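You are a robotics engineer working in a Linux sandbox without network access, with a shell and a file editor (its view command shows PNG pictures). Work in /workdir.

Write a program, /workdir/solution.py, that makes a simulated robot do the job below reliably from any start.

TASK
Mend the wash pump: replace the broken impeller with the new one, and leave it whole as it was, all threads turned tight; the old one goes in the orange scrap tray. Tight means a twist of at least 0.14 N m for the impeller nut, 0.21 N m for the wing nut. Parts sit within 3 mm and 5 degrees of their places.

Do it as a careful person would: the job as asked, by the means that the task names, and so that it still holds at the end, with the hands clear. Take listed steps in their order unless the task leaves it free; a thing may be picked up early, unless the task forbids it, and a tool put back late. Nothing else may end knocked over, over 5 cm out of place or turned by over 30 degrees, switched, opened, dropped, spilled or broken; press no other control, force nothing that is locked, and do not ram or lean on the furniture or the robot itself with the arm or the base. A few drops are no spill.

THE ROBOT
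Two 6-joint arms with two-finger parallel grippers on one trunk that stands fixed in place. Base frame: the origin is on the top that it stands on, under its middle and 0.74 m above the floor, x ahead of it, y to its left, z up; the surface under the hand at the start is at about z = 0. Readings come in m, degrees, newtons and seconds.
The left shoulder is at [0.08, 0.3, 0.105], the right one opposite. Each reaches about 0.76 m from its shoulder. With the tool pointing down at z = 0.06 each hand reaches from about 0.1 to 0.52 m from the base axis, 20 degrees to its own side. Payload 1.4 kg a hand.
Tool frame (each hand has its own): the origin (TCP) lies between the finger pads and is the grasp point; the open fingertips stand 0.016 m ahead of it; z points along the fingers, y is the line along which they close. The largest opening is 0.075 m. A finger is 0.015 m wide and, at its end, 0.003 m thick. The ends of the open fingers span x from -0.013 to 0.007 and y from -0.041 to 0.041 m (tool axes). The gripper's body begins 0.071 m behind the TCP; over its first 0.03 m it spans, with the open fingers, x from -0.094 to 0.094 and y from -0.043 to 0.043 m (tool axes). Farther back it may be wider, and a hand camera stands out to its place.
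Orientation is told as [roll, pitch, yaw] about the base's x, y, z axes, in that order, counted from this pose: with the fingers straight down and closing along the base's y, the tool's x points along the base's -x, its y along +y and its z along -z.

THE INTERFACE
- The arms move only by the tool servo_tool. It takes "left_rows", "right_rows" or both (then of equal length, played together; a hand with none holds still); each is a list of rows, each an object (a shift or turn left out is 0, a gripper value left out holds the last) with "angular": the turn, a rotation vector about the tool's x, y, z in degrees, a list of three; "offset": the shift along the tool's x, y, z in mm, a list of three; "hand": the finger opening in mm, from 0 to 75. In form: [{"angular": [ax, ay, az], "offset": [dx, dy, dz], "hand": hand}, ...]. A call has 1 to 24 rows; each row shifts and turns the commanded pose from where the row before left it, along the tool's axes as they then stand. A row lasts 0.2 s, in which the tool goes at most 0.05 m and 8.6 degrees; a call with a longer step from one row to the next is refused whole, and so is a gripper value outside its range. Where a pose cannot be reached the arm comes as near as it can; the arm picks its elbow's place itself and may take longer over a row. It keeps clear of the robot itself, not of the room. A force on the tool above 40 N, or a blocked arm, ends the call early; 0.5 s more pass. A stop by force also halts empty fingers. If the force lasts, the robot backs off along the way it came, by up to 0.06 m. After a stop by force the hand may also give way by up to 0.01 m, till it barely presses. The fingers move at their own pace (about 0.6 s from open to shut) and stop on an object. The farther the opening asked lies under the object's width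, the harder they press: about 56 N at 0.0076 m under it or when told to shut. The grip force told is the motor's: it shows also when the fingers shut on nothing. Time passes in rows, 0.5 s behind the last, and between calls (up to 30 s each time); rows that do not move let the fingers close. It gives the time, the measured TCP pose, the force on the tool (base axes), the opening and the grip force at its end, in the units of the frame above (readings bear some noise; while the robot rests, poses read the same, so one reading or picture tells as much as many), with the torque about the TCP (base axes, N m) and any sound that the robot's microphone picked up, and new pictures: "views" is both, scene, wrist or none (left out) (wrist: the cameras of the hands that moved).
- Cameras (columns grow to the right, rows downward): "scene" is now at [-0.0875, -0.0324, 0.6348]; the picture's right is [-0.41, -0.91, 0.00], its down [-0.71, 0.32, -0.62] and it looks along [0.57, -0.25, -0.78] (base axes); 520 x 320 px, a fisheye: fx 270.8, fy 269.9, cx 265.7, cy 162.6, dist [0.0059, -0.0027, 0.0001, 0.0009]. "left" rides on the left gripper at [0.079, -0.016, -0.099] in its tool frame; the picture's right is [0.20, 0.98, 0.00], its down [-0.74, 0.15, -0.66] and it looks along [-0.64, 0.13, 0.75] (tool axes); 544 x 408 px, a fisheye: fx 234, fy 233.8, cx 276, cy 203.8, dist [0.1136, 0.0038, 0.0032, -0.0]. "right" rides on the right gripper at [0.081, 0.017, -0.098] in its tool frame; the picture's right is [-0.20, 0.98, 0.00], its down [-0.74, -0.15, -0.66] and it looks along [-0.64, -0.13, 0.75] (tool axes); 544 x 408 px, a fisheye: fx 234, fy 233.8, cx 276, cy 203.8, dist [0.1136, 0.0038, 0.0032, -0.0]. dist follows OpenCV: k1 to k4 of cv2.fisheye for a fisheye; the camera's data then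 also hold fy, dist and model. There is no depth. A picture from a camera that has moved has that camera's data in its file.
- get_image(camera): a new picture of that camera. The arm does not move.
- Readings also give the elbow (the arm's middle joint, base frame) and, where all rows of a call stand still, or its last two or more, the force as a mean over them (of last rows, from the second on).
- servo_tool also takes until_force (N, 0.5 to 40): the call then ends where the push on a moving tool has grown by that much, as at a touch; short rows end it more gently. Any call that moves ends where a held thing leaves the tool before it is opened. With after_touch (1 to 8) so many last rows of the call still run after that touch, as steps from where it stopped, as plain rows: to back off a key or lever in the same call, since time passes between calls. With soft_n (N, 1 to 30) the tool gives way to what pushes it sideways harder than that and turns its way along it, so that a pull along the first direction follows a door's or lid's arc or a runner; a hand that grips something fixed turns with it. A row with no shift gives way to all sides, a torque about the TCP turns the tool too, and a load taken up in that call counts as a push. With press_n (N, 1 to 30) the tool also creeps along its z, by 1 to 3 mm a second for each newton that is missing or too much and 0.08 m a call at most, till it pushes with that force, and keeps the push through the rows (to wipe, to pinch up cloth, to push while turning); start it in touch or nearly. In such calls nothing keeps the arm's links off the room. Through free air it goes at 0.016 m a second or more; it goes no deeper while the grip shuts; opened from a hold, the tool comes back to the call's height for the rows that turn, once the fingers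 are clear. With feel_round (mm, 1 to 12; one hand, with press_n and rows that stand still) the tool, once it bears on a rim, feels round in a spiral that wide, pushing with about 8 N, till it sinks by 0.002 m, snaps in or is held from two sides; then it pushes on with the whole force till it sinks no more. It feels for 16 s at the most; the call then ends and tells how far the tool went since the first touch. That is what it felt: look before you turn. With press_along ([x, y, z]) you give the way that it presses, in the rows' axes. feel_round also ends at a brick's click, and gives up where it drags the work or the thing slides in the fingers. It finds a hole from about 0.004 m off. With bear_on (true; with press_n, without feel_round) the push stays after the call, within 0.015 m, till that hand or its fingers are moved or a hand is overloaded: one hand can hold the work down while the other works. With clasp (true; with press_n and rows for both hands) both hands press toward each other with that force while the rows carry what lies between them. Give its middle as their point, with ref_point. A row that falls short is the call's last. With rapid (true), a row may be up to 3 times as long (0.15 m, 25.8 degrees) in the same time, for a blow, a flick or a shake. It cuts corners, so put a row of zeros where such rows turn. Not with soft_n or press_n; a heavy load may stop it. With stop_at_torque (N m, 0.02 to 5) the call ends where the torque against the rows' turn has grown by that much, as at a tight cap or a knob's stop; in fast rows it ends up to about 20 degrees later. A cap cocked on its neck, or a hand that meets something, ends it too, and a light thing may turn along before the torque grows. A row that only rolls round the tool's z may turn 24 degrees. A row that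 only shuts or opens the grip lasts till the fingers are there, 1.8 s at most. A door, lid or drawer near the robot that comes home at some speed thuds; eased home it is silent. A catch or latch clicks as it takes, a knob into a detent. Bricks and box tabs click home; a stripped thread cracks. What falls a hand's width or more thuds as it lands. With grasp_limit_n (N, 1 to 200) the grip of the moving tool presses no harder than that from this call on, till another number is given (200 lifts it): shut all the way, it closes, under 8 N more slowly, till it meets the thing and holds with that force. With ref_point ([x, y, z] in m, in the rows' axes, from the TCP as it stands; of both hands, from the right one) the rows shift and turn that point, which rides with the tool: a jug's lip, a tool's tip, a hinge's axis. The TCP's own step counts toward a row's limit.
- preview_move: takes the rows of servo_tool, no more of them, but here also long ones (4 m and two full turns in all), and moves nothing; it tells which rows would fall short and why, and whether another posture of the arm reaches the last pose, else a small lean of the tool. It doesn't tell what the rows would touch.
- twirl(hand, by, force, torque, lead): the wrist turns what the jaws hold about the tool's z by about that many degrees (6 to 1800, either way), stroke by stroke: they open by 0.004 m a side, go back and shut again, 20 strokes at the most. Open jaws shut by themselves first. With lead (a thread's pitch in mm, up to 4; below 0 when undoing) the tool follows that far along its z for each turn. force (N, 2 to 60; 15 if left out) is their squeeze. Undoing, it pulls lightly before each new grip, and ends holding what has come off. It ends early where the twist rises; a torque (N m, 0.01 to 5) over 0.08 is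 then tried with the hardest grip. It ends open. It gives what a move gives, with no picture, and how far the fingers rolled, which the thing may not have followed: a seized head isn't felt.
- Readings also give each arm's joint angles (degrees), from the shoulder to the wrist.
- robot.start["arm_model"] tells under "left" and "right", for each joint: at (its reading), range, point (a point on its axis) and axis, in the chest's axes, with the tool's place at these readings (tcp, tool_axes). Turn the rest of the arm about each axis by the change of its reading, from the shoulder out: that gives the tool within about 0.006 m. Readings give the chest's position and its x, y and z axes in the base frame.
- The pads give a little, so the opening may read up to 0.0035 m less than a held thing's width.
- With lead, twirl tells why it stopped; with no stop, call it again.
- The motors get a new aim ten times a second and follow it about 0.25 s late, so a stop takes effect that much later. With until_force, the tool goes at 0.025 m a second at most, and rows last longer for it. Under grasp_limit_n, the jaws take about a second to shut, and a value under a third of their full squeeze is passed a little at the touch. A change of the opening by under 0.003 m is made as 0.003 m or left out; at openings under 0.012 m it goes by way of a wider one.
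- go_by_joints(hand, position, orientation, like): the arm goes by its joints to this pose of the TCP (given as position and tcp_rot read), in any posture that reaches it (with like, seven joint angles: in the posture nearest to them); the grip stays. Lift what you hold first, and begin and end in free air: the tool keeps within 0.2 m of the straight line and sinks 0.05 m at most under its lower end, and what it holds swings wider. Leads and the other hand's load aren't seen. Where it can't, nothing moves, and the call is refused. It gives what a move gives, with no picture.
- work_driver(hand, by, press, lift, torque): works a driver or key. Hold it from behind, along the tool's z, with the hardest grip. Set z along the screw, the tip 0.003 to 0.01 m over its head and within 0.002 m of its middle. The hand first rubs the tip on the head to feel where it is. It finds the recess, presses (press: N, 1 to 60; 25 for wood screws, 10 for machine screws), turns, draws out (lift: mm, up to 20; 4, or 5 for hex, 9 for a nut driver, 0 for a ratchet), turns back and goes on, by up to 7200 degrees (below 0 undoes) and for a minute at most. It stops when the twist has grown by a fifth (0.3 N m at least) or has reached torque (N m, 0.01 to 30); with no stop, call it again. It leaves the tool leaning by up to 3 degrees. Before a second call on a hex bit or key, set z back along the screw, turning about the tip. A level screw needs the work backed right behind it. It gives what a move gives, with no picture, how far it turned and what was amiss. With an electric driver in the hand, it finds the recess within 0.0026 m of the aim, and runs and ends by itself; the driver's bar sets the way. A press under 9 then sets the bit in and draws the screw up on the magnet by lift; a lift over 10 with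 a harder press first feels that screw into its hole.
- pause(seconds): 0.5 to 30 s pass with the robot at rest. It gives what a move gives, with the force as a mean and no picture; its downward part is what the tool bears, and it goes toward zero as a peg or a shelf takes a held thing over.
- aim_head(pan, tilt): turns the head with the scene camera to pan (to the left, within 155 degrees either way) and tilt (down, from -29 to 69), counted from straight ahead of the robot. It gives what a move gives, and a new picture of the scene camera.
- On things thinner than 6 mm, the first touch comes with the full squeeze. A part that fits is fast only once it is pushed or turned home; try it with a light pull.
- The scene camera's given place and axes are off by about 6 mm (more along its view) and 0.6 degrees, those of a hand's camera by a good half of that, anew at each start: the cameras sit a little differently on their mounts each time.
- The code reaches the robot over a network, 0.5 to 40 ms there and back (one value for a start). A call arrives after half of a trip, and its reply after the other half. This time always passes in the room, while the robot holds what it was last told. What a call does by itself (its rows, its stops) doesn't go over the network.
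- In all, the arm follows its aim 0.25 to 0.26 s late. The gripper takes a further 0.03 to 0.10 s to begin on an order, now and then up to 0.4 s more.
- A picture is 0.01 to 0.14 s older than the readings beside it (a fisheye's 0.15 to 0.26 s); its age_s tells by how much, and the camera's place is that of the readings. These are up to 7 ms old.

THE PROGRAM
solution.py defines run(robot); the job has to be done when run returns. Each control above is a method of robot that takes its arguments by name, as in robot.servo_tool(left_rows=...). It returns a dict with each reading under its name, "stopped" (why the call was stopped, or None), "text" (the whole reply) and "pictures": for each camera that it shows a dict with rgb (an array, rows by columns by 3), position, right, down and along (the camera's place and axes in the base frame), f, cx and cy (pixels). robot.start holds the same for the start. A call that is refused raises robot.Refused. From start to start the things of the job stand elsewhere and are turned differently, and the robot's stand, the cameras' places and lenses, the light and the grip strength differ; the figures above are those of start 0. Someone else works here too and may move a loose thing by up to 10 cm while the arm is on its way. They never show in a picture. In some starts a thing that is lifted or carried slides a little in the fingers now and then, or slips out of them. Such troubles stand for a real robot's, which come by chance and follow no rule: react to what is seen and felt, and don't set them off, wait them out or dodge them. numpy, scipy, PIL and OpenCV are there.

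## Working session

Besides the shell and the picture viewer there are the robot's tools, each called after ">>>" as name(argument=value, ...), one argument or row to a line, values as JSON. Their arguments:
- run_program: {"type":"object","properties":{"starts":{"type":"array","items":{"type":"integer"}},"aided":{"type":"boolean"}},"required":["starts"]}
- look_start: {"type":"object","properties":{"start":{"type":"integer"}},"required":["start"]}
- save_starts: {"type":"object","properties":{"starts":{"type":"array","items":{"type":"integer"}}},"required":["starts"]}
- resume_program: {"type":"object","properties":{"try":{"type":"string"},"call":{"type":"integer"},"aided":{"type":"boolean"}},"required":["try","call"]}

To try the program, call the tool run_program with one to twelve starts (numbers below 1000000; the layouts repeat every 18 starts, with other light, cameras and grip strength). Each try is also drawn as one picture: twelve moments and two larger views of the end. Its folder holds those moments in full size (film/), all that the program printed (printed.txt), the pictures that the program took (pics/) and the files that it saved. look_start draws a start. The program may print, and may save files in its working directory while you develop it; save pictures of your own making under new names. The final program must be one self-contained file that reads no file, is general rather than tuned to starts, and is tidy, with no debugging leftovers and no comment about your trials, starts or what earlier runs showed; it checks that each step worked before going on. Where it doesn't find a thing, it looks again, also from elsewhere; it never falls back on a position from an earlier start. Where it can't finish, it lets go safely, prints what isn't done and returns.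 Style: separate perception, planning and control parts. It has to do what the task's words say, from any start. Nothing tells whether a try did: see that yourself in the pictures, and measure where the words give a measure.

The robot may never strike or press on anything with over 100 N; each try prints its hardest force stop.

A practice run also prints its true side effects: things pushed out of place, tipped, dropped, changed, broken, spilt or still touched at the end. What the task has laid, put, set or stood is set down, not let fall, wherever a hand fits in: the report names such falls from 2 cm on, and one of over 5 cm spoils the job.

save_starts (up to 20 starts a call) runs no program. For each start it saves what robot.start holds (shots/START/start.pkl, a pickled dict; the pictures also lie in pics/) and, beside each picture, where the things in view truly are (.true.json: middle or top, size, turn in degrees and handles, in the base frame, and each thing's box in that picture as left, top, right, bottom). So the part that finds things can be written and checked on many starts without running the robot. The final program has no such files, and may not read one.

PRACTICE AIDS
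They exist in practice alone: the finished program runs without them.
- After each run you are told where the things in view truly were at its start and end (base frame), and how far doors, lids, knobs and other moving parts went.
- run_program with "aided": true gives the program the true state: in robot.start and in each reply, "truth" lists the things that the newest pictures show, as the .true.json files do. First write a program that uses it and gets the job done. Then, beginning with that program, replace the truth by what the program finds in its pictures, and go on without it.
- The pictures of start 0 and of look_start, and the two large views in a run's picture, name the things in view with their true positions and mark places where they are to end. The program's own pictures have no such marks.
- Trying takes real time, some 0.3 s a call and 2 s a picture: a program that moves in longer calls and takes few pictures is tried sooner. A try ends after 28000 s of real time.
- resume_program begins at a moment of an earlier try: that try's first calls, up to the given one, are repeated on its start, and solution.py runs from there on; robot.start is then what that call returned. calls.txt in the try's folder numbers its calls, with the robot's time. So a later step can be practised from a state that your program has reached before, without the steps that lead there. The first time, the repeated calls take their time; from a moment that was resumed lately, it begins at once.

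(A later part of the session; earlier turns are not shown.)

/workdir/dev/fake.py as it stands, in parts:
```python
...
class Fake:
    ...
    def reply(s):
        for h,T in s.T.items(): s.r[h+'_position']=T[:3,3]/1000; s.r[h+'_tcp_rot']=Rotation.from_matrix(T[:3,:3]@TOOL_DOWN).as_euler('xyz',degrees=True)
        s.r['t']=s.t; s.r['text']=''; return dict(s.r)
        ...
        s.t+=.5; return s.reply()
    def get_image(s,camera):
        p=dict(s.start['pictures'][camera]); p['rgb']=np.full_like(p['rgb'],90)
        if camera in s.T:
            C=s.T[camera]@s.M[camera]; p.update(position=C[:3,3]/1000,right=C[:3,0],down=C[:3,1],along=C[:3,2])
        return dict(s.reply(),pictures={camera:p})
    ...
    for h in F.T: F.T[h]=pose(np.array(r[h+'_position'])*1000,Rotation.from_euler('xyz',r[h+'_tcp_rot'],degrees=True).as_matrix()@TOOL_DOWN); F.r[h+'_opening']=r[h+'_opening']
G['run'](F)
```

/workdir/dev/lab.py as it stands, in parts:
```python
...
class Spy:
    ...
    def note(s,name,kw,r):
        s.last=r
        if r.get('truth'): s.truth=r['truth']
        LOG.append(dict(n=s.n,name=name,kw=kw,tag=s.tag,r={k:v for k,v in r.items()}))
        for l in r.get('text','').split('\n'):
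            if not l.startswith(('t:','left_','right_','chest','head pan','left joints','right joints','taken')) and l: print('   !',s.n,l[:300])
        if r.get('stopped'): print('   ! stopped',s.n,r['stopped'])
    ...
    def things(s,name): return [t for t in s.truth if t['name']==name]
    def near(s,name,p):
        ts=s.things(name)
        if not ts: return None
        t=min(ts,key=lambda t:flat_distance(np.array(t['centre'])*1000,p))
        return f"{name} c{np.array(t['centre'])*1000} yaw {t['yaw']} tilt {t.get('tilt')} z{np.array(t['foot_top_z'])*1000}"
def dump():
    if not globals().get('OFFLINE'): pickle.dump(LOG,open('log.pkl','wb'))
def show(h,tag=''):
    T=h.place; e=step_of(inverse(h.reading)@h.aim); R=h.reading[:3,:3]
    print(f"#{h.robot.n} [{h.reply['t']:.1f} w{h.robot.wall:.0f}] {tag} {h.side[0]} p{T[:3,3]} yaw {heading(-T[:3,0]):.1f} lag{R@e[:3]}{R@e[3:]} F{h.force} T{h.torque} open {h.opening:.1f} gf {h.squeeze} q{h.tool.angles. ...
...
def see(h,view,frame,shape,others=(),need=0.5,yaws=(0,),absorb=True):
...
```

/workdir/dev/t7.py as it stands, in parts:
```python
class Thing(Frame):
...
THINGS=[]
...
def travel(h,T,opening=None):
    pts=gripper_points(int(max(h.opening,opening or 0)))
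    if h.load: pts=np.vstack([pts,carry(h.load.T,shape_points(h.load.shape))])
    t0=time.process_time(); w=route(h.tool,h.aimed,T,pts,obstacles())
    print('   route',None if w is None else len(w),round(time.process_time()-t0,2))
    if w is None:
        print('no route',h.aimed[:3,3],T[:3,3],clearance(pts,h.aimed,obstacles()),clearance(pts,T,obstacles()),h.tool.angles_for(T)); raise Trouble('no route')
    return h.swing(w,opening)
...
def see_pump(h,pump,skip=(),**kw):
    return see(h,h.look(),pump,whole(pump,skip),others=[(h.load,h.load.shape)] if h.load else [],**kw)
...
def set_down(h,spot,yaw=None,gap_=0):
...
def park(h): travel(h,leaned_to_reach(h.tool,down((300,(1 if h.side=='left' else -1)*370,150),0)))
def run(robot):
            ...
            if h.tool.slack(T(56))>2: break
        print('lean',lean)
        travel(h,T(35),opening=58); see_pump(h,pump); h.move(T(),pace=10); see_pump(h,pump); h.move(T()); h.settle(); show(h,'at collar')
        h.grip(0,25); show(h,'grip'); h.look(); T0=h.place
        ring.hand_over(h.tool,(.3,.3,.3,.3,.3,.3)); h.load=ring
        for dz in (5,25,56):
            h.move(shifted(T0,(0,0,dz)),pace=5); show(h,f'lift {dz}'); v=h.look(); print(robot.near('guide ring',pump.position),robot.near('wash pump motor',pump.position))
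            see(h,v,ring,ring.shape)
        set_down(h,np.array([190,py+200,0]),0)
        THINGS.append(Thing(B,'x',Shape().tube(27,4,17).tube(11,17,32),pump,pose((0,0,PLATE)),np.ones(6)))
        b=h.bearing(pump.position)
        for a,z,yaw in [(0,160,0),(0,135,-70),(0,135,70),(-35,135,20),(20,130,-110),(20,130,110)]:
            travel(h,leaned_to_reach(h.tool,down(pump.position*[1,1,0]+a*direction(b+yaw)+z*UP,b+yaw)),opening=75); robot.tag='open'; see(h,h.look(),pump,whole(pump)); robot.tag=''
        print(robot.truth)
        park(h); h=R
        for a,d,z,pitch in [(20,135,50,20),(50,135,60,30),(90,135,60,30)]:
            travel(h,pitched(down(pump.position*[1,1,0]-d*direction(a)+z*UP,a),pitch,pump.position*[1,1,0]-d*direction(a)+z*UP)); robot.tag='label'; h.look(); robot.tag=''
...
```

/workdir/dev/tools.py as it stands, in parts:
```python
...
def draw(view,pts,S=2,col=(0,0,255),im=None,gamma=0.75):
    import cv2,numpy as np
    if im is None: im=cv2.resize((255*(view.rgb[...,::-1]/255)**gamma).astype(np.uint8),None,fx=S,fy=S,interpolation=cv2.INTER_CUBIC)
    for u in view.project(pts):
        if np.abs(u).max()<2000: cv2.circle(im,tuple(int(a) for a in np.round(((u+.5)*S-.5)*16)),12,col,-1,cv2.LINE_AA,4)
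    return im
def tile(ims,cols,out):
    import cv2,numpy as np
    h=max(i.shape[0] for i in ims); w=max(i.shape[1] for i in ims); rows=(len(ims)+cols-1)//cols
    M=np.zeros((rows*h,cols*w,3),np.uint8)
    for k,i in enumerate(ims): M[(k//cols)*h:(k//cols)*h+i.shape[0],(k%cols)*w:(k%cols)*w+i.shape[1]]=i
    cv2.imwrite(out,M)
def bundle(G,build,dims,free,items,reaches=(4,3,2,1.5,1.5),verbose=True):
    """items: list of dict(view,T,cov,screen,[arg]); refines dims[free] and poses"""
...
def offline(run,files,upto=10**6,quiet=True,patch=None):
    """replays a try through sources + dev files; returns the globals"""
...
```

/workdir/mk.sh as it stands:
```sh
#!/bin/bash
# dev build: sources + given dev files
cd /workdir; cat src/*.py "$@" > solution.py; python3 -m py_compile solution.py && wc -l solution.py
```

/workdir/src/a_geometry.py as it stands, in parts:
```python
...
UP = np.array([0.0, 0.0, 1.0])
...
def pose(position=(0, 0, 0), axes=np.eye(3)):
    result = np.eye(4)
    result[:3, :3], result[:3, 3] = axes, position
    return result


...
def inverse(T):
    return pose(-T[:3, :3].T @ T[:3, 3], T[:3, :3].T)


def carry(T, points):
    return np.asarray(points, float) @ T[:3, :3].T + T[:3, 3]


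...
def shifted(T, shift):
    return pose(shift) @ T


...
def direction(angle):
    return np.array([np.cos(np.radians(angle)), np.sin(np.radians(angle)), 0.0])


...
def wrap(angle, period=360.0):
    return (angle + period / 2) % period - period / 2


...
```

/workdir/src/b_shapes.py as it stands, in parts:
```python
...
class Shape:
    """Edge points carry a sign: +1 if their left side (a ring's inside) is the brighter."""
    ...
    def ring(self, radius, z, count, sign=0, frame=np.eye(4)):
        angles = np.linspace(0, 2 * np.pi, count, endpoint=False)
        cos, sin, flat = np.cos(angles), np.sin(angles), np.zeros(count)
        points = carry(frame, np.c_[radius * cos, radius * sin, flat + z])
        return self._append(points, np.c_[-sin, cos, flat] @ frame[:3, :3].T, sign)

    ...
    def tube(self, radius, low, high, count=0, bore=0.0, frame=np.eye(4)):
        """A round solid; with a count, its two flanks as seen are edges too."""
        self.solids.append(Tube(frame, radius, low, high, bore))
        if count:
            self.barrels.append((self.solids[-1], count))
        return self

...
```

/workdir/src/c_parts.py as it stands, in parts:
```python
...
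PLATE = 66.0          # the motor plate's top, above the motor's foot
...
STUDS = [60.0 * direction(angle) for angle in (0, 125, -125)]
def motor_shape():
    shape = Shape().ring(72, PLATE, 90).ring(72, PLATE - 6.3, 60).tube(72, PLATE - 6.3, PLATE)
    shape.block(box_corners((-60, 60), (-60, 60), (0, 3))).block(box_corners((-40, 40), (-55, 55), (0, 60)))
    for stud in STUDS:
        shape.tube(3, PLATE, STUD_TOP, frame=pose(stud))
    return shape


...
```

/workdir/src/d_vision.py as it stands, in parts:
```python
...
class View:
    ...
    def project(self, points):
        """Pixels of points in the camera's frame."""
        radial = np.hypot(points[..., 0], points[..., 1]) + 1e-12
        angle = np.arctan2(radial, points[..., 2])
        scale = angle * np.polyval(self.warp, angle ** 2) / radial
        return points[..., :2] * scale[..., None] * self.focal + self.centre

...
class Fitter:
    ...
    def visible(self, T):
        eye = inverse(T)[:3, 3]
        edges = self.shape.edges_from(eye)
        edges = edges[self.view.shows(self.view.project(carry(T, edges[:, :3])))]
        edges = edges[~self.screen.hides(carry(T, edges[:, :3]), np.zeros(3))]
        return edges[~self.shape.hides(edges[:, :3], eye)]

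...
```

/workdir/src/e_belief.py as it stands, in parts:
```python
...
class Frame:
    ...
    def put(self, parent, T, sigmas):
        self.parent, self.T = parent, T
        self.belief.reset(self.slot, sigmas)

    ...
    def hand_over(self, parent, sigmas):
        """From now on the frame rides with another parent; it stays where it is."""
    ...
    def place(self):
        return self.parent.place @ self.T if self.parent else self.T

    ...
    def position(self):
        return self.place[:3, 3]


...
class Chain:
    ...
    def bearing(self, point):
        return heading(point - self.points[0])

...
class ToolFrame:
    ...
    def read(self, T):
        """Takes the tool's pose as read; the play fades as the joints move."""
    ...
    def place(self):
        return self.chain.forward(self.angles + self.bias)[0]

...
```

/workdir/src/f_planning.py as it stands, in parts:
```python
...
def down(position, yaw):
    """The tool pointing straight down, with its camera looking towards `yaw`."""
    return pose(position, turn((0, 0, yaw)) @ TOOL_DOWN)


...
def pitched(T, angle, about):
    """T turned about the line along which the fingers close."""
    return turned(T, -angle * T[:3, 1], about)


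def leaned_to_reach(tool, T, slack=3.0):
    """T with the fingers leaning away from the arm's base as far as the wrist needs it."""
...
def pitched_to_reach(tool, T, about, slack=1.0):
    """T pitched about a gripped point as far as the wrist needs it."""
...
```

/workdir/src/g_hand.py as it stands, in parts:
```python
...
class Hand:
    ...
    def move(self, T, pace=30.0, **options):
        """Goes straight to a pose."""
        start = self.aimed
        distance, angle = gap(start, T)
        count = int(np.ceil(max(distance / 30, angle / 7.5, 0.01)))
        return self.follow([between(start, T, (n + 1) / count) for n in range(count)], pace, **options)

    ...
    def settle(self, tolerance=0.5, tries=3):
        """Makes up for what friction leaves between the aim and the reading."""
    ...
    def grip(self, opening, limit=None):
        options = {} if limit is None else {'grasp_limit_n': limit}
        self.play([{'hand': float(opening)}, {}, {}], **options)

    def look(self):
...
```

View /workdir/v/a.png

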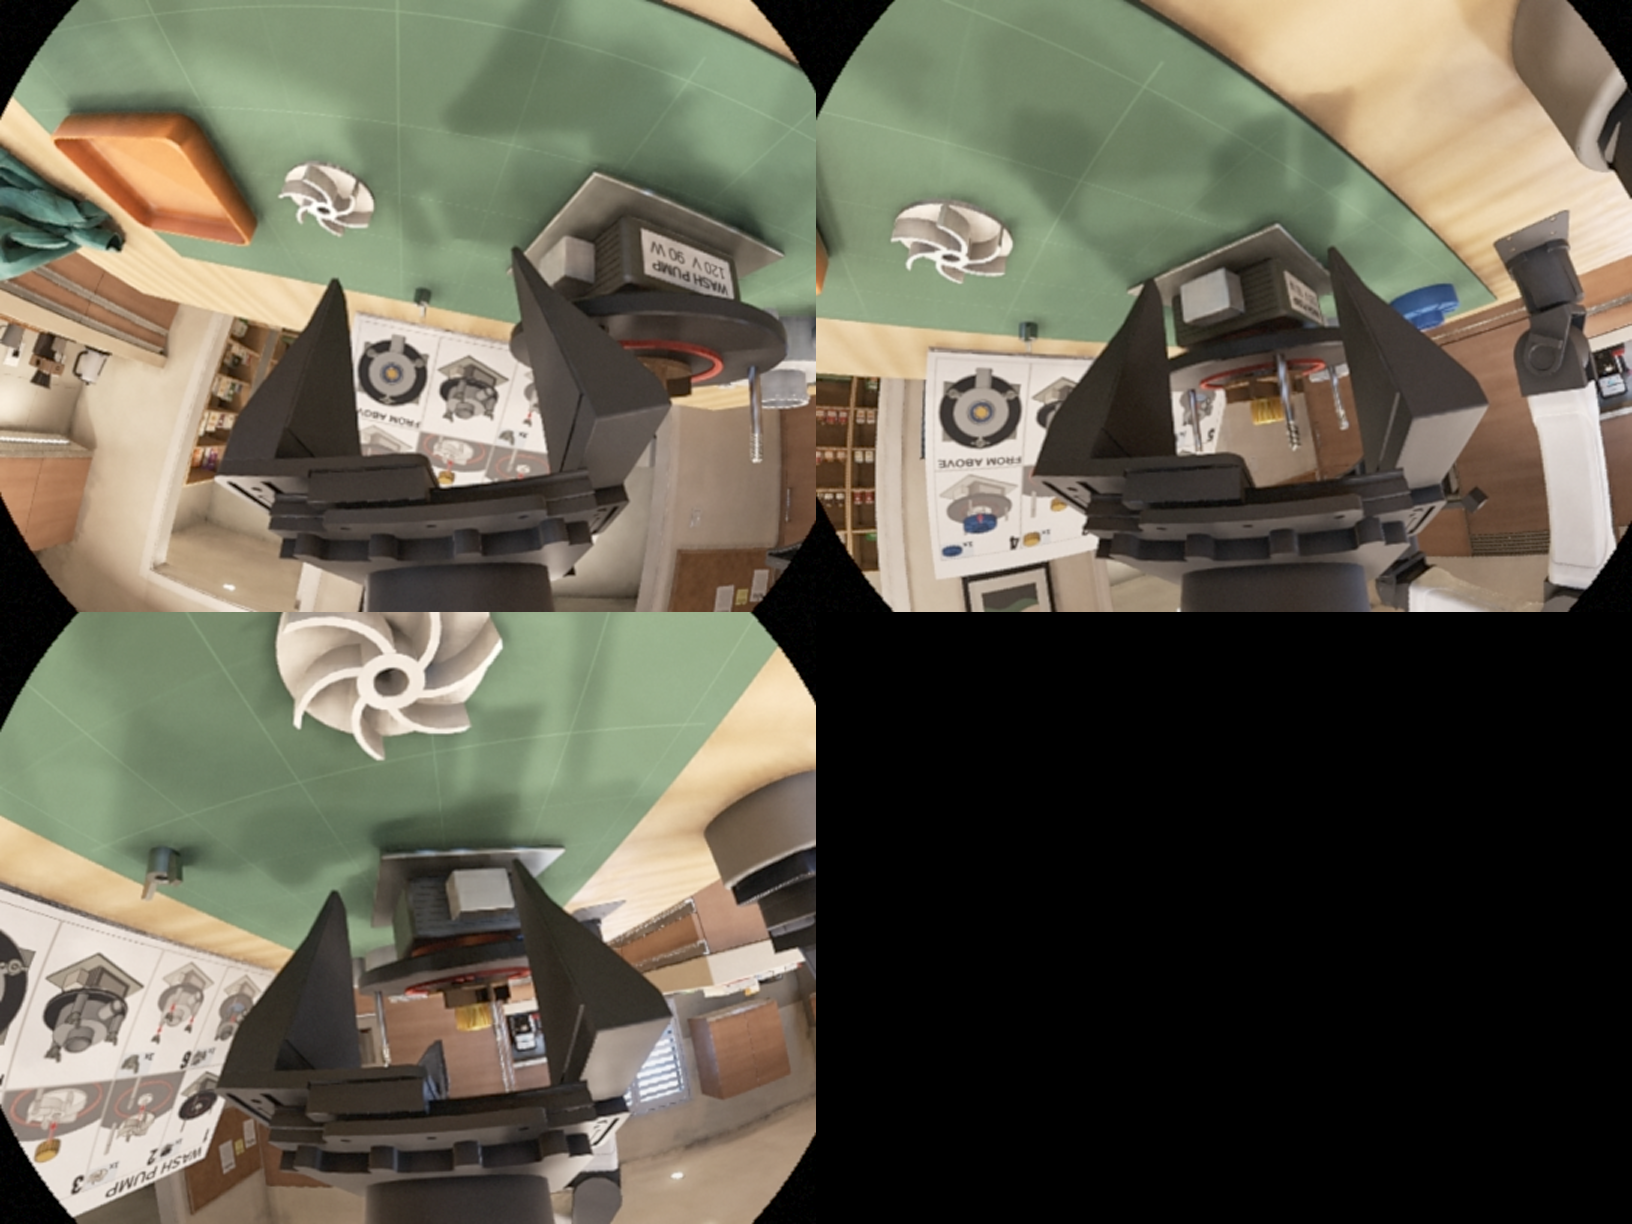

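```bash
cd /workdir && cat > /tmp/r.py <<'E'
import sys; sys.path.insert(0,'/workdir/dev')
from tools import *
import numpy as np
G=offline('008_start5',['dev/lab.py','dev/t7.py']); globals().update({k:v for k,v in G.items() if not k.startswith('__')})
items=[dict(view=s['view'],T=s['T'],cov=s['cov']*4,screen=s['screen']) for s in SEEN if s['tag']=='open']
def build(d):
    s=Shape().ring(72,PLATE,90).tube(72,PLATE-6.3,PLATE)
    s.ring(d['oo'],d['oz'],72,1).ring(d['oi'],d['iz'],72,-1).ring(d['dr'],d['dz'],60,1).tube(27,70,72.5)
    s.ring(d['nr'],d['nz'],36,1).tube(10.5,83,97.5)
    for st in STUDS: s.tube(d['sr'],PLATE,PLATE+34,8,frame=pose(st)).ring(d['tr'],d['tz'],10,1,frame=pose(st)).tube(d['sr2'],PLATE+34,PLATE+46,4,frame=pose(st))
    return s
d=dict(oo=42,oz=68.5,oi=38.5,iz=68.5,dr=27,dz=72,nr=11,nz=98,sr=2.5,tr=2.5,tz=113,sr2=2.8)
bundle(G,build,d,list(d),items)
ims=[]
for it in items:
    v=it['view']; im=draw(v,carry(it['T'],it['F'].visible(it['T'])[:,:3]),3); c=(v.project(carry(it['T'],[0,0,85.]))*3).astype(int); ims.append(im[max(c[1]-300,0):c[1]+300,max(c[0]-300,0):c[0]+300])
tile(ims,3,'v/a.png')
E
python3 /tmp/r.py
```

```text
0.606 {'oo': 42.02, 'oz': 70.67, 'oi': 38.89, 'iz': 69.58, 'dr': 27.17, 'dz': 73.95, 'nr': 11.01, 'nz': 98.46, 'sr': 2.54, 'tr': 2.22, 'tz': 114.31, 'sr2': 2.88}
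0.771 {'oo': 42.04, 'oz': 70.93, 'oi': 38.96, 'iz': 69.74, 'dr': 27.19, 'dz': 74.29, 'nr': 11.03, 'nz': 98.3, 'sr': 2.58, 'tr': 2.05, 'tz': 114.51, 'sr2': 2.98}
0.793 {'oo': 42.03, 'oz': 70.96, 'oi': 38.98, 'iz': 69.77, 'dr': 27.19, 'dz': 74.38, 'nr': 11.06, 'nz': 98.21, 'sr': 2.6, 'tr': 2.0, 'tz': 114.54, 'sr2': 3.04}
0.796 {'oo': 42.02, 'oz': 70.97, 'oi': 38.99, 'iz': 69.8, 'dr': 27.18, 'dz': 74.42, 'nr': 11.08, 'nz': 98.17, 'sr': 2.6, 'tr': 1.97, 'tz': 114.57, 'sr2': 3.06}
0.796 {'oo': 42.03, 'oz': 70.97, 'oi': 38.99, 'iz': 69.82, 'dr': 27.17, 'dz': 74.43, 'nr': 11.1, 'nz': 98.14, 'sr': 2.6, 'tr': 1.95, 'tz': 114.58, 'sr2': 3.08}
sd {'oo': 0.04, 'oz': 0.12, 'oi': 0.04, 'iz': 0.13, 'dr': 0.04, 'dz': 0.14, 'nr': 0.04, 'nz': 0.15, 'sr': 0.04, 'tr': 0.05, 'tz': 0.18, 'sr2': 0.05}
```

View /workdir/v/a.png

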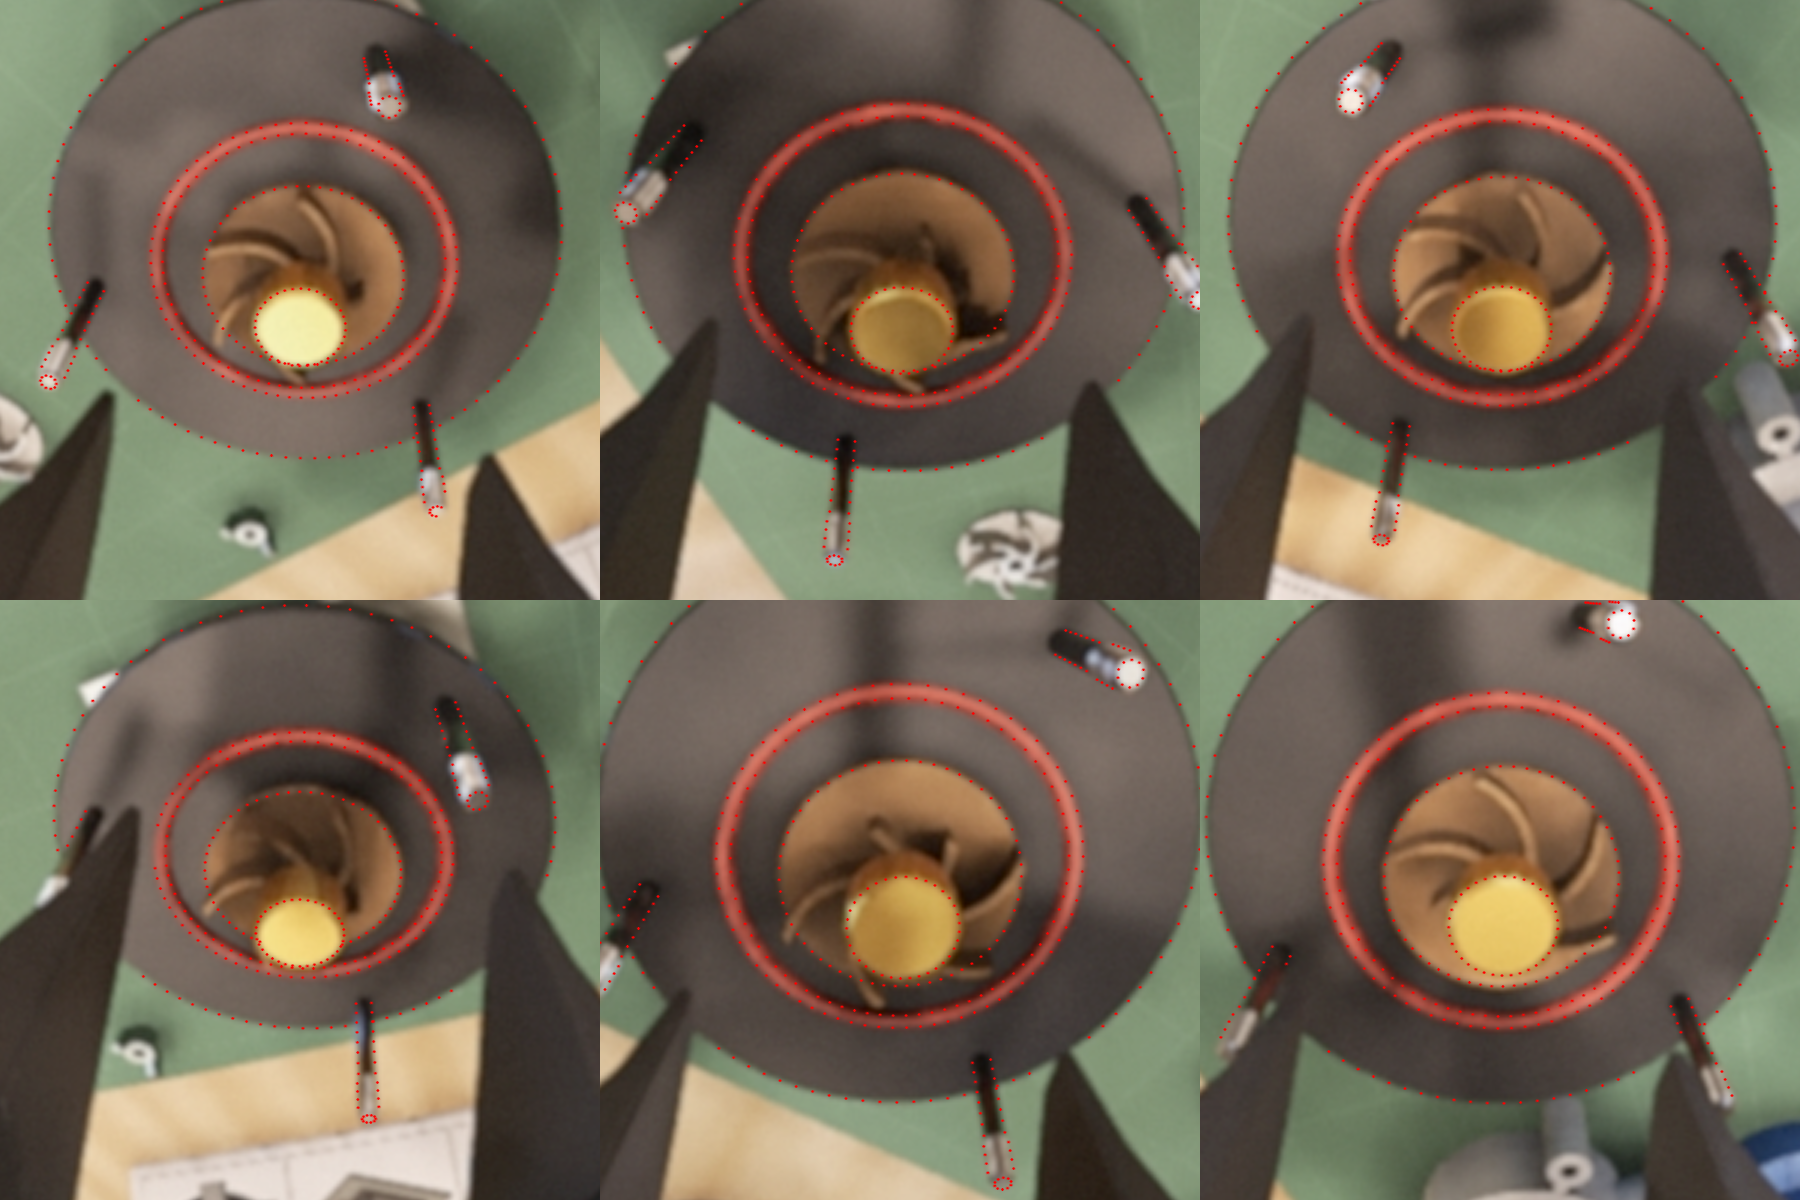

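```bash
cd /workdir && python3 - <<'E'
s=open('dev/t7.py').read()
i=s.index("        set_down(h,np.array([190,py+200,0]),0)")
new='''        set_down(h,np.array([245,py+310,0]),0)
        park(h); h=R
        pump.shape=motor_shape().ring(42,70.9,72,1).ring(39,69.8,72,-1).tube(42,PLATE,70.5,bore=38.8)
        for st in STUDS: pump.shape.tube(2.6,PLATE,PLATE+34,8,frame=pose(st)).tube(3.05,PLATE+34,PLATE+45,4,frame=pose(st))
        old=Thing(B,'broken impeller',Shape().ring(27.1,3.8,60).tube(27,0,3).tube(7,0,13),pump,pose((0,0,70)),(.2,.2,.1,.1,.1,.1))
        cap=Thing(B,'impeller nut',Shape().ring(11.05,15,36,1).tube(11,0,15,4),pump,pose((0,0,83)),(.1,.1,.1,.1,.1,.1))
        THINGS.extend([old,cap]); b=h.bearing(pump.position)
        def tell(tag): show(h,tag); print('     ',robot.near('impeller nut',pump.position),'|',robot.near('broken impeller',pump.position),'|',robot.near('wash pump motor',pump.position))
        T=lambda y,dz=0: pitched_to_reach(h.tool,down(cap.position+(19+dz)*UP,b+y),cap.position+8*UP)
        travel(h,leaned_to_reach(h.tool,T(-30,35)),opening=40); see_pump(h,pump); h.move(T(-30),pace=10); see_pump(h,pump); h.move(T(-30)); h.settle(); tell('at cap'); h.look()
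        h.grip(0,200); tell('grip'); y0=robot.things('impeller nut')[0]['yaw']
        for y in range(-27,1,3):
            h.move(T(y)); tell(f'ccw {y}')
        sign=1
        if abs(wrap(robot.things('impeller nut')[0]['yaw']-y0))<8:
            sign=-1
            for y in range(-3,-60,-4):
                h.move(T(y)); tell(f'cw {y}')
        h.grip(32); h.move(T(0)); see_pump(h,pump,(cap,)); h.move(T(0)); h.settle()
        for k in range(3):
            h.note(robot.twirl(hand='right',by=-sign*1080,lead=-1.0,force=15)); h.aim=h.reading; tell('twirl'); h.look()
            if h.opening<24: break
        cap.put(h.tool,inverse(h.place)@pose((*cap.position[:2],h.place[2,3]-19)),(.5,.3,1,2,2,.1)); h.load=cap
        h.move(shifted(h.place,(0,0,6)),pace=4,until_force=10); tell('pull')
        h.move(leaned_to_reach(h.tool,shifted(h.place,(0,0,25)))); v=h.look(); see(h,v,cap,cap.shape); tell('off')
        set_down(h,np.array([370,py-200,0]))
        for a,z,yaw in [(0,130,0),(0,125,-70),(0,125,70),(20,125,-110),(20,125,110)]:
            travel(h,leaned_to_reach(h.tool,down(pump.position*[1,1,0]+a*direction(b+yaw)+z*UP,b+yaw)),opening=75); robot.tag='shaft'; see_pump(h,pump); robot.tag=''
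        T=lambda dz=0: pitched(down(old.position+(16.5+dz)*UP,b),4,old.position)
        travel(h,T(45),opening=66); see_pump(h,pump); h.move(T(),pace=10); see_pump(h,pump); h.move(T()); h.settle(); tell('at old'); h.look()
        h.grip(0,20); tell('grip'); h.look(); T0=h.place; old.hand_over(h.tool,(.3,.3,.3,.3,.3,.3)); h.load=old
        for dz in (4,12,24,40,48):
            h.move(shifted(T0,(0,0,dz)),pace=4,until_force=20); tell(f'lift {dz}'); see(h,h.look(),old,old.shape)
        tray=[t for t in THINGS if t.name=='orange scrap tray'][0]; THINGS.remove(tray)
        set_down(h,tray.position)
        for a,z,yaw in [(0,130,0),(0,120,-70),(0,120,70),(20,120,-110),(20,120,110)]:
            travel(h,leaned_to_reach(h.tool,down(pump.position*[1,1,0]+a*direction(b+yaw)+z*UP,b+yaw)),opening=75); robot.tag='bare'; see_pump(h,pump); robot.tag=''
        new=[t for t in THINGS if t.name=='new impeller'][0]; b=h.bearing(new.position)
        for a,z,yaw in [(0,120,0),(0,70,-70),(0,60,0),(0,60,70),(20,50,-110),(20,50,110)]:
            travel(h,leaned_to_reach(h.tool,down(new.position*[1,1,0]+a*direction(b+yaw)+z*UP,b+yaw)),opening=75); robot.tag='new'; h.look(); robot.tag=''
        for x,y,z,pitch in [(400,py-110,170,75),(420,py-70,120,80)]:
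            travel(h,pitched(down((x,y,z),25),pitch,np.array([x,y,z]))); robot.tag='leaflet'; h.look(); robot.tag=''
        park(h)
    finally: dump()
REPLAY=('007_start5',234)
'''
open('dev/t8.py','w').write(s[:i]+new)
f=open('dev/fake.py').read()
f=f.replace("    def get_image(","    def twirl(s,**kw): s.t+=10; return s.reply()\n    def get_image(")
f=f.replace("G['run'](F)","F.r['truth']=F.r['truth']+[dict(name='impeller nut',centre=[0,0,0],yaw=0,foot_top_z=[0,0])]\nG['run'](F)")
open('dev/fake.py','w').write(f)
E
./mk.sh dev/lab.py dev/t8.py && python3 dev/fake.py 5 2>&1 | sed -n '/live from/,$p' | cut -c1-200 | grep -v "see sup" | tail -50
```

```text
1166 solution.py
impeller nut c[0 0 0] yaw 0 tilt None z[0 0] believed [ 370.  -150.     0.5]
#316 [113.4 w0] released r p[ 370.  -150.    19.5] yaw 25.8 lag[-0.  0.  0.][-0.  0. -0.] F[ 0.3  0.4 -0.2] T[-0.02 -0.02  0.03] open 56.0 gf 0.1 q[26. 29. 92. 58. 89.  0.]
impeller nut c[0 0 0] yaw 0 tilt None z[0 0] believed [ 370. -150.    8.]
   route 2 0.12
   route 1 0.09
   route 1 0.17
   route 1 0.21
   route 3 0.93
   route 1 0.16
#337 [152.6 w0] at old r p[261.25  44.35  94.78] yaw 59.7 lag[0. 0. 0.][-0.  0. -0.] F[ 0.3  0.4 -0.2] T[-0.02 -0.02  0.03] open 66.0 gf 0.1 q[60. 36. 63. 76. 89.  0.]
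      impeller nut c[0 0 0] yaw 0 tilt None z[0 0] | None | wash pump motor c[260.  50.  65.] yaw -90.0 tilt 0 z[  8. 121.]
#339 [154.0 w0] grip r p[261.25  44.35  94.78] yaw 59.7 lag[0. 0. 0.][-0.  0. -0.] F[ 0.3  0.4 -0.2] T[-0.02 -0.02  0.03] open 13.0 gf 0.1 q[60. 36. 63. 76. 89.  0.]
      impeller nut c[0 0 0] yaw 0 tilt None z[0 0] | None | wash pump motor c[260.  50.  65.] yaw -90.0 tilt 0 z[  8. 121.]
#341 [155.1 w0] lift 4 r p[261.25  44.35  98.78] yaw 59.7 lag[0. 0. 0.][-0. -0. -0.] F[ 0.3  0.4 -0.2] T[-0.02 -0.02  0.03] open 13.0 gf 0.1 q[60. 36. 62. 77. 89.  0.]
      impeller nut c[0 0 0] yaw 0 tilt None z[0 0] | None | wash pump motor c[260.  50.  65.] yaw -90.0 tilt 0 z[  8. 121.]
#343 [156.4 w0] lift 12 r p[261.25  44.35 106.78] yaw 59.7 lag[ 0.  0. -0.][-0. -0. -0.] F[ 0.3  0.4 -0.2] T[-0.02 -0.02  0.03] open 13.0 gf 0.1 q[60. 36. 60. 79. 89.  0.]
      impeller nut c[0 0 0] yaw 0 tilt None z[0 0] | None | wash pump motor c[260.  50.  65.] yaw -90.0 tilt 0 z[  8. 121.]
#345 [157.9 w0] lift 24 r p[261.24  44.35 118.77] yaw 59.7 lag[0. 0. 0.][-0. -0. -0.] F[ 0.3  0.4 -0.2] T[-0.02 -0.02  0.03] open 13.0 gf 0.1 q[60. 37. 56. 82. 89.  0.]
      impeller nut c[0 0 0] yaw 0 tilt None z[0 0] | None | wash pump motor c[260.  50.  65.] yaw -90.0 tilt 0 z[  8. 121.]
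#347 [159.6 w0] lift 40 r p[261.24  44.35 134.77] yaw 59.7 lag[-0.  0.  0.][-0.  0. -0.] F[ 0.3  0.4 -0.2] T[-0.02 -0.02  0.03] open 13.0 gf 0.1 q[60. 38. 50. 86. 89.  0.]
      impeller nut c[0 0 0] yaw 0 tilt None z[0 0] | None | wash pump motor c[260.  50.  65.] yaw -90.0 tilt 0 z[  8. 121.]
#349 [160.9 w0] lift 48 r p[261.24  44.35 142.77] yaw 59.7 lag[-0.  0. -0.][-0.  0. -0.] F[ 0.3  0.4 -0.2] T[-0.02 -0.02  0.03] open 13.0 gf 0.1 q[60. 39. 47. 89. 89.  0.]
      impeller nut c[0 0 0] yaw 0 tilt None z[0 0] | None | wash pump motor c[260.  50.  65.] yaw -90.0 tilt 0 z[  8. 121.]
   route 1 0.13
#352 [164.2 w0] hover r p[ 248.84 -260.22   49.46] yaw 11.9 lag[-0. -0.  0.][-0. -0. -0.] F[ 0.3  0.4 -0.2] T[-0.02 -0.02  0.03] open 13.0 gf 0.1 q[ 12.  -9. 129.  54.  89.   0.]
#353 [165.3 w0] near r p[ 248.84 -260.22   29.45] yaw 11.9 lag[-0. -0.  0.][-0.  0. -0.] F[ 0.3  0.4 -0.2] T[-0.02 -0.02  0.03] open 13.0 gf 0.1 q[ 12.  -7. 132.  49.  89.   0.]
#354 [166.8 w0] down -1.5 r p[ 248.84 -260.22   22.96] yaw 11.9 lag[-0. -0.  0.][-0.  0. -0.] F[ 0.3  0.4 -0.2] T[-0.02 -0.02  0.03] open 13.0 gf 0.1 q[ 12.  -7. 133.  48.  89.   0.]
None believed [ 250.  -260.     6.5]
#355 [167.9 w0] down -3.5 r p[ 248.84 -260.22   20.96] yaw 11.9 lag[-0. -0.  0.][-0.  0. -0.] F[ 0.3  0.4 -0.2] T[-0.02 -0.02  0.03] open 13.0 gf 0.1 q[ 12.  -7. 134.  47.  89.   0.]
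None believed [ 250.  -260.     4.5]
#356 [169.0 w0] down -5.5 r p[ 248.84 -260.22   18.96] yaw 11.9 lag[-0. -0.  0.][-0.  0. -0.] F[ 0.3  0.4 -0.2] T[-0.02 -0.02  0.03] open 13.0 gf 0.1 q[ 12.  -6. 134.  47.  89.   0.]
None believed [ 250.  -260.     2.5]
#357 [170.1 w0] down -7.5 r p[ 248.84 -260.22   16.96] yaw 11.9 lag[-0. -0.  0.][-0.  0. -0.] F[ 0.3  0.4 -0.2] T[-0.02 -0.02  0.03] open 13.0 gf 0.1 q[ 12.  -6. 134.  46.  89.   0.]
None believed [ 250.  -260.     0.5]
#359 [171.5 w0] released r p[ 248.84 -260.22   16.96] yaw 11.9 lag[-0. -0.  0.][-0.  0. -0.] F[ 0.3  0.4 -0.2] T[-0.02 -0.02  0.03] open 37.0 gf 0.1 q[ 12.  -6. 134.  46.  89.   0.]
None believed [ 250. -260.    8.]
   route 1 0.1
   route 1 0.09
   route 1 0.18
   route 1 0.22
   route 1 0.25
   route 1 0.14
   route 1 0.09
   route 1 0.08
   route 1 0.1
   route 1 0.2
   route 1 0.25
   route 2 0.16
   route 1 0.05
   route 3 0.37
```

>>> resume_program(
  try="007_start5",
  call=234,
  aided=true,
)

```text
start 5: the program ran to its end; ended at 875 s after 157 calls; force stops 0; side effects: none; picture: runs/009_start5/film.png
truly, at the start (base frame, m): new impeller middle [0.254, -0.142, 0.015], turned -99.0 degrees; guide ring middle [0.26, 0.05, 0.091], turned -90.0 degrees; pump housing middle [0.253, 0.05, 0.104], turned -90.0 degrees; wing nut middle [0.32, 0.05, 0.12], turned -90.0 degrees; wing nut middle [0.226, 0.099, 0.12], turned -90.0 degrees; wing nut middle [0.226, 0.001, 0.12], turned -90.0 degrees; scrap top [0.25, -0.26, 0.012], turned -90.0 degrees; orange scrap tray middle [0.25, -0.26, 0.019], turned -90.0 degrees; teal t-shirt middle [0.311, -0.517, 0.032], its own corners (two of the hem, then the upper outer ends) [[0.315, -0.596, 0.001], [0.307, -0.524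, 0.001], [0.409, -0.468, 0.001], [0.234, -0.572, 0.001]], the middle of its top edge [0.333, -0.433, 0.005], 21% lying open; wash pump motor middle [0.26, 0.05, 0.065], turned -90.0 degrees; green parts board middle [0.27, 0.05, 0.004], turned -90.0 degrees; pump leaflet middle [0.595, 0.05, 0.133], turned -90.0 degrees
truly, at the end (base frame, m): new impeller middle [0.254, -0.142, 0.015], turned -99.0 degrees; guide ring middle [0.24, 0.368, 0.025], turned -89.0 degrees; pump housing middle [0.302, 0.231, 0.038], turned -88.0 degrees; impeller nut middle [0.26, 0.053, 0.103], turned -152.0 degrees; wing nut middle [0.372, 0.328, 0.018], turned -16.0 degrees; wing nut middle [0.377, 0.391, 0.018], turned -5.0 degrees; wing nut middle [0.376, -0.08, 0.018], turned -164.0 degrees; broken impeller middle [0.26, 0.053, 0.085], turned -154.0 degrees; scrap top [0.251, -0.263, 0.012], turned -90.0 degrees; orange scrap tray middle [0.251, -0.263, 0.019], turned -90.0 degrees; teal t-shirt middle [0.311, -0.517, 0.032], its own corners (two of the hem, then the upper outer ends) [[0.315, -0.596, 0.001], [0.307, -0.524, 0.001], [0.409, -0.468, 0.001], [0.234, -0.572, 0.001]], the middle of its top edge [0.333, -0.433, 0.005], 21% lying open; wash pump motor middle [0.26, 0.053, 0.065], turned -91.0 degrees; green parts board middle [0.27, 0.05, 0.004], turned -90.0 degrees; pump leaflet middle [0.595, 0.05, 0.133], turned -90.0 degrees
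 hand): the held thing left the tool; the commanded pose is now the measured one
   ! stopped 348 stopped in row 4 (right hand): the held thing left the tool; the commanded pose is now the measured one
#350 [791.7 w774] hover r p[277.14  16.57 145.34] yaw 55.7 lag[-0.1  -0.04  1.06][ 0.25 -0.15 -0.1 ] F[ 0.24  0.14 -0.12] T[-0.01 -0.02  0.03] open 20.2 gf 0.1 q[56. 30. 60. 81. 88.  0.]
#352 [795.9 w779] near r p[ 250.18 -259.73   31.05] yaw 12.0 lag[-0.38 -0.24 -0.05][ 0.02 -0.12 -0.09] F[-1.7  -0.59 -0.55] T[-0.01 -0.02  0.01] open 0.0 gf 10.6 q[ 12.  -7. 132.  50.  89.   0.]
#353 [797.5 w782] down -1.5 r p[ 249.72 -259.26   26.19] yaw 12.0 lag[-0.02 -0.75 -1.75][ 0.   -0.19 -0.15] F[-0.5  -0.44  3.32] T[-0.02  0.04  0.02] open 0.0 gf 10.0 q[ 12.  -7. 133.  48.  89.   0.]
broken impeller c[260.  53.  85.] yaw -154.0 tilt 0 z[78. 91.] believed [ 250.01 -259.26    8.26]
   ! 354 stopped in row 3 (right hand): the force on the tool changed by as much as was asked; the commanded pose now lies on the row's line, as far along as the tool got
   ! stopped 354 stopped in row 3 (right hand): the force on the tool changed by as much as was asked; the commanded pose now lies on the row's line, as far along as the tool got
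#354 [798.6 w785] down -3.5 r p[ 249.64 -259.08   26.21] yaw 12.1 lag[0. 0. 0.][0. 0. 0.] F[ 0.84 -1.63 14.17] T[0.   0.01 0.  ] open 0.0 gf 10.0 q[ 13.  -7. 133.  48.  89.   0.]
broken impeller c[260.  53.  85.] yaw -154.0 tilt 0 z[78. 91.] believed [ 249.9  -259.11    8.28]
#357 [801.3 w794] released r p[ 249.07 -256.66   26.65] yaw 11.9 lag[ 0.6 -2.4 -0.5][-0.88 -0.19  0.11] F[-0.04  0.37  2.05] T[ 0.   -0.01  0.01] open 23.8 gf 0.0 q[ 13.  -7. 133.  49.  88.   1.]
broken impeller c[260.  53.  85.] yaw -154.0 tilt 0 z[78. 91.] believed [ 249.27 -256.42    8.  ]
   route 1 0.1
   see sup 0.79 n 211 d[ 0.64  3.68 -0.37  0.47 -0.07  0.04] sd[1.35 1.46 0.86 0.27 0.24 0.27]
   route 1 0.1
   see sup 0.73 n 218 d[ 0.59  1.78 -0.11  0.21 -0.15 -0.12] sd[1.3  1.35 0.85 0.26 0.24 0.27]
   route 1 0.17
   see sup 0.80 n 212 d[ 0.08  3.72  0.66  0.52 -0.14  0.3 ] sd[1.27 1.45 0.87 0.27 0.24 0.27]
   route 1 0.23
   see sup 0.75 n 205 d[ 0.99  1.45 -1.18  0.13 -0.09 -0.11] sd[1.4  1.39 0.93 0.26 0.25 0.27]
   route 1 0.27
   see sup 0.73 n 195 d[-0.44  3.94  0.41  0.42 -0.14  0.33] sd[1.26 1.53 0.93 0.28 0.24 0.26]
   route 3 0.19
   route 1 0.09
   route 1 0.08
   route 1 0.08
   route 1 0.22
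   route 1 0.22
   route 2 0.18
   route 1 0.05
   route 3 0.36
```

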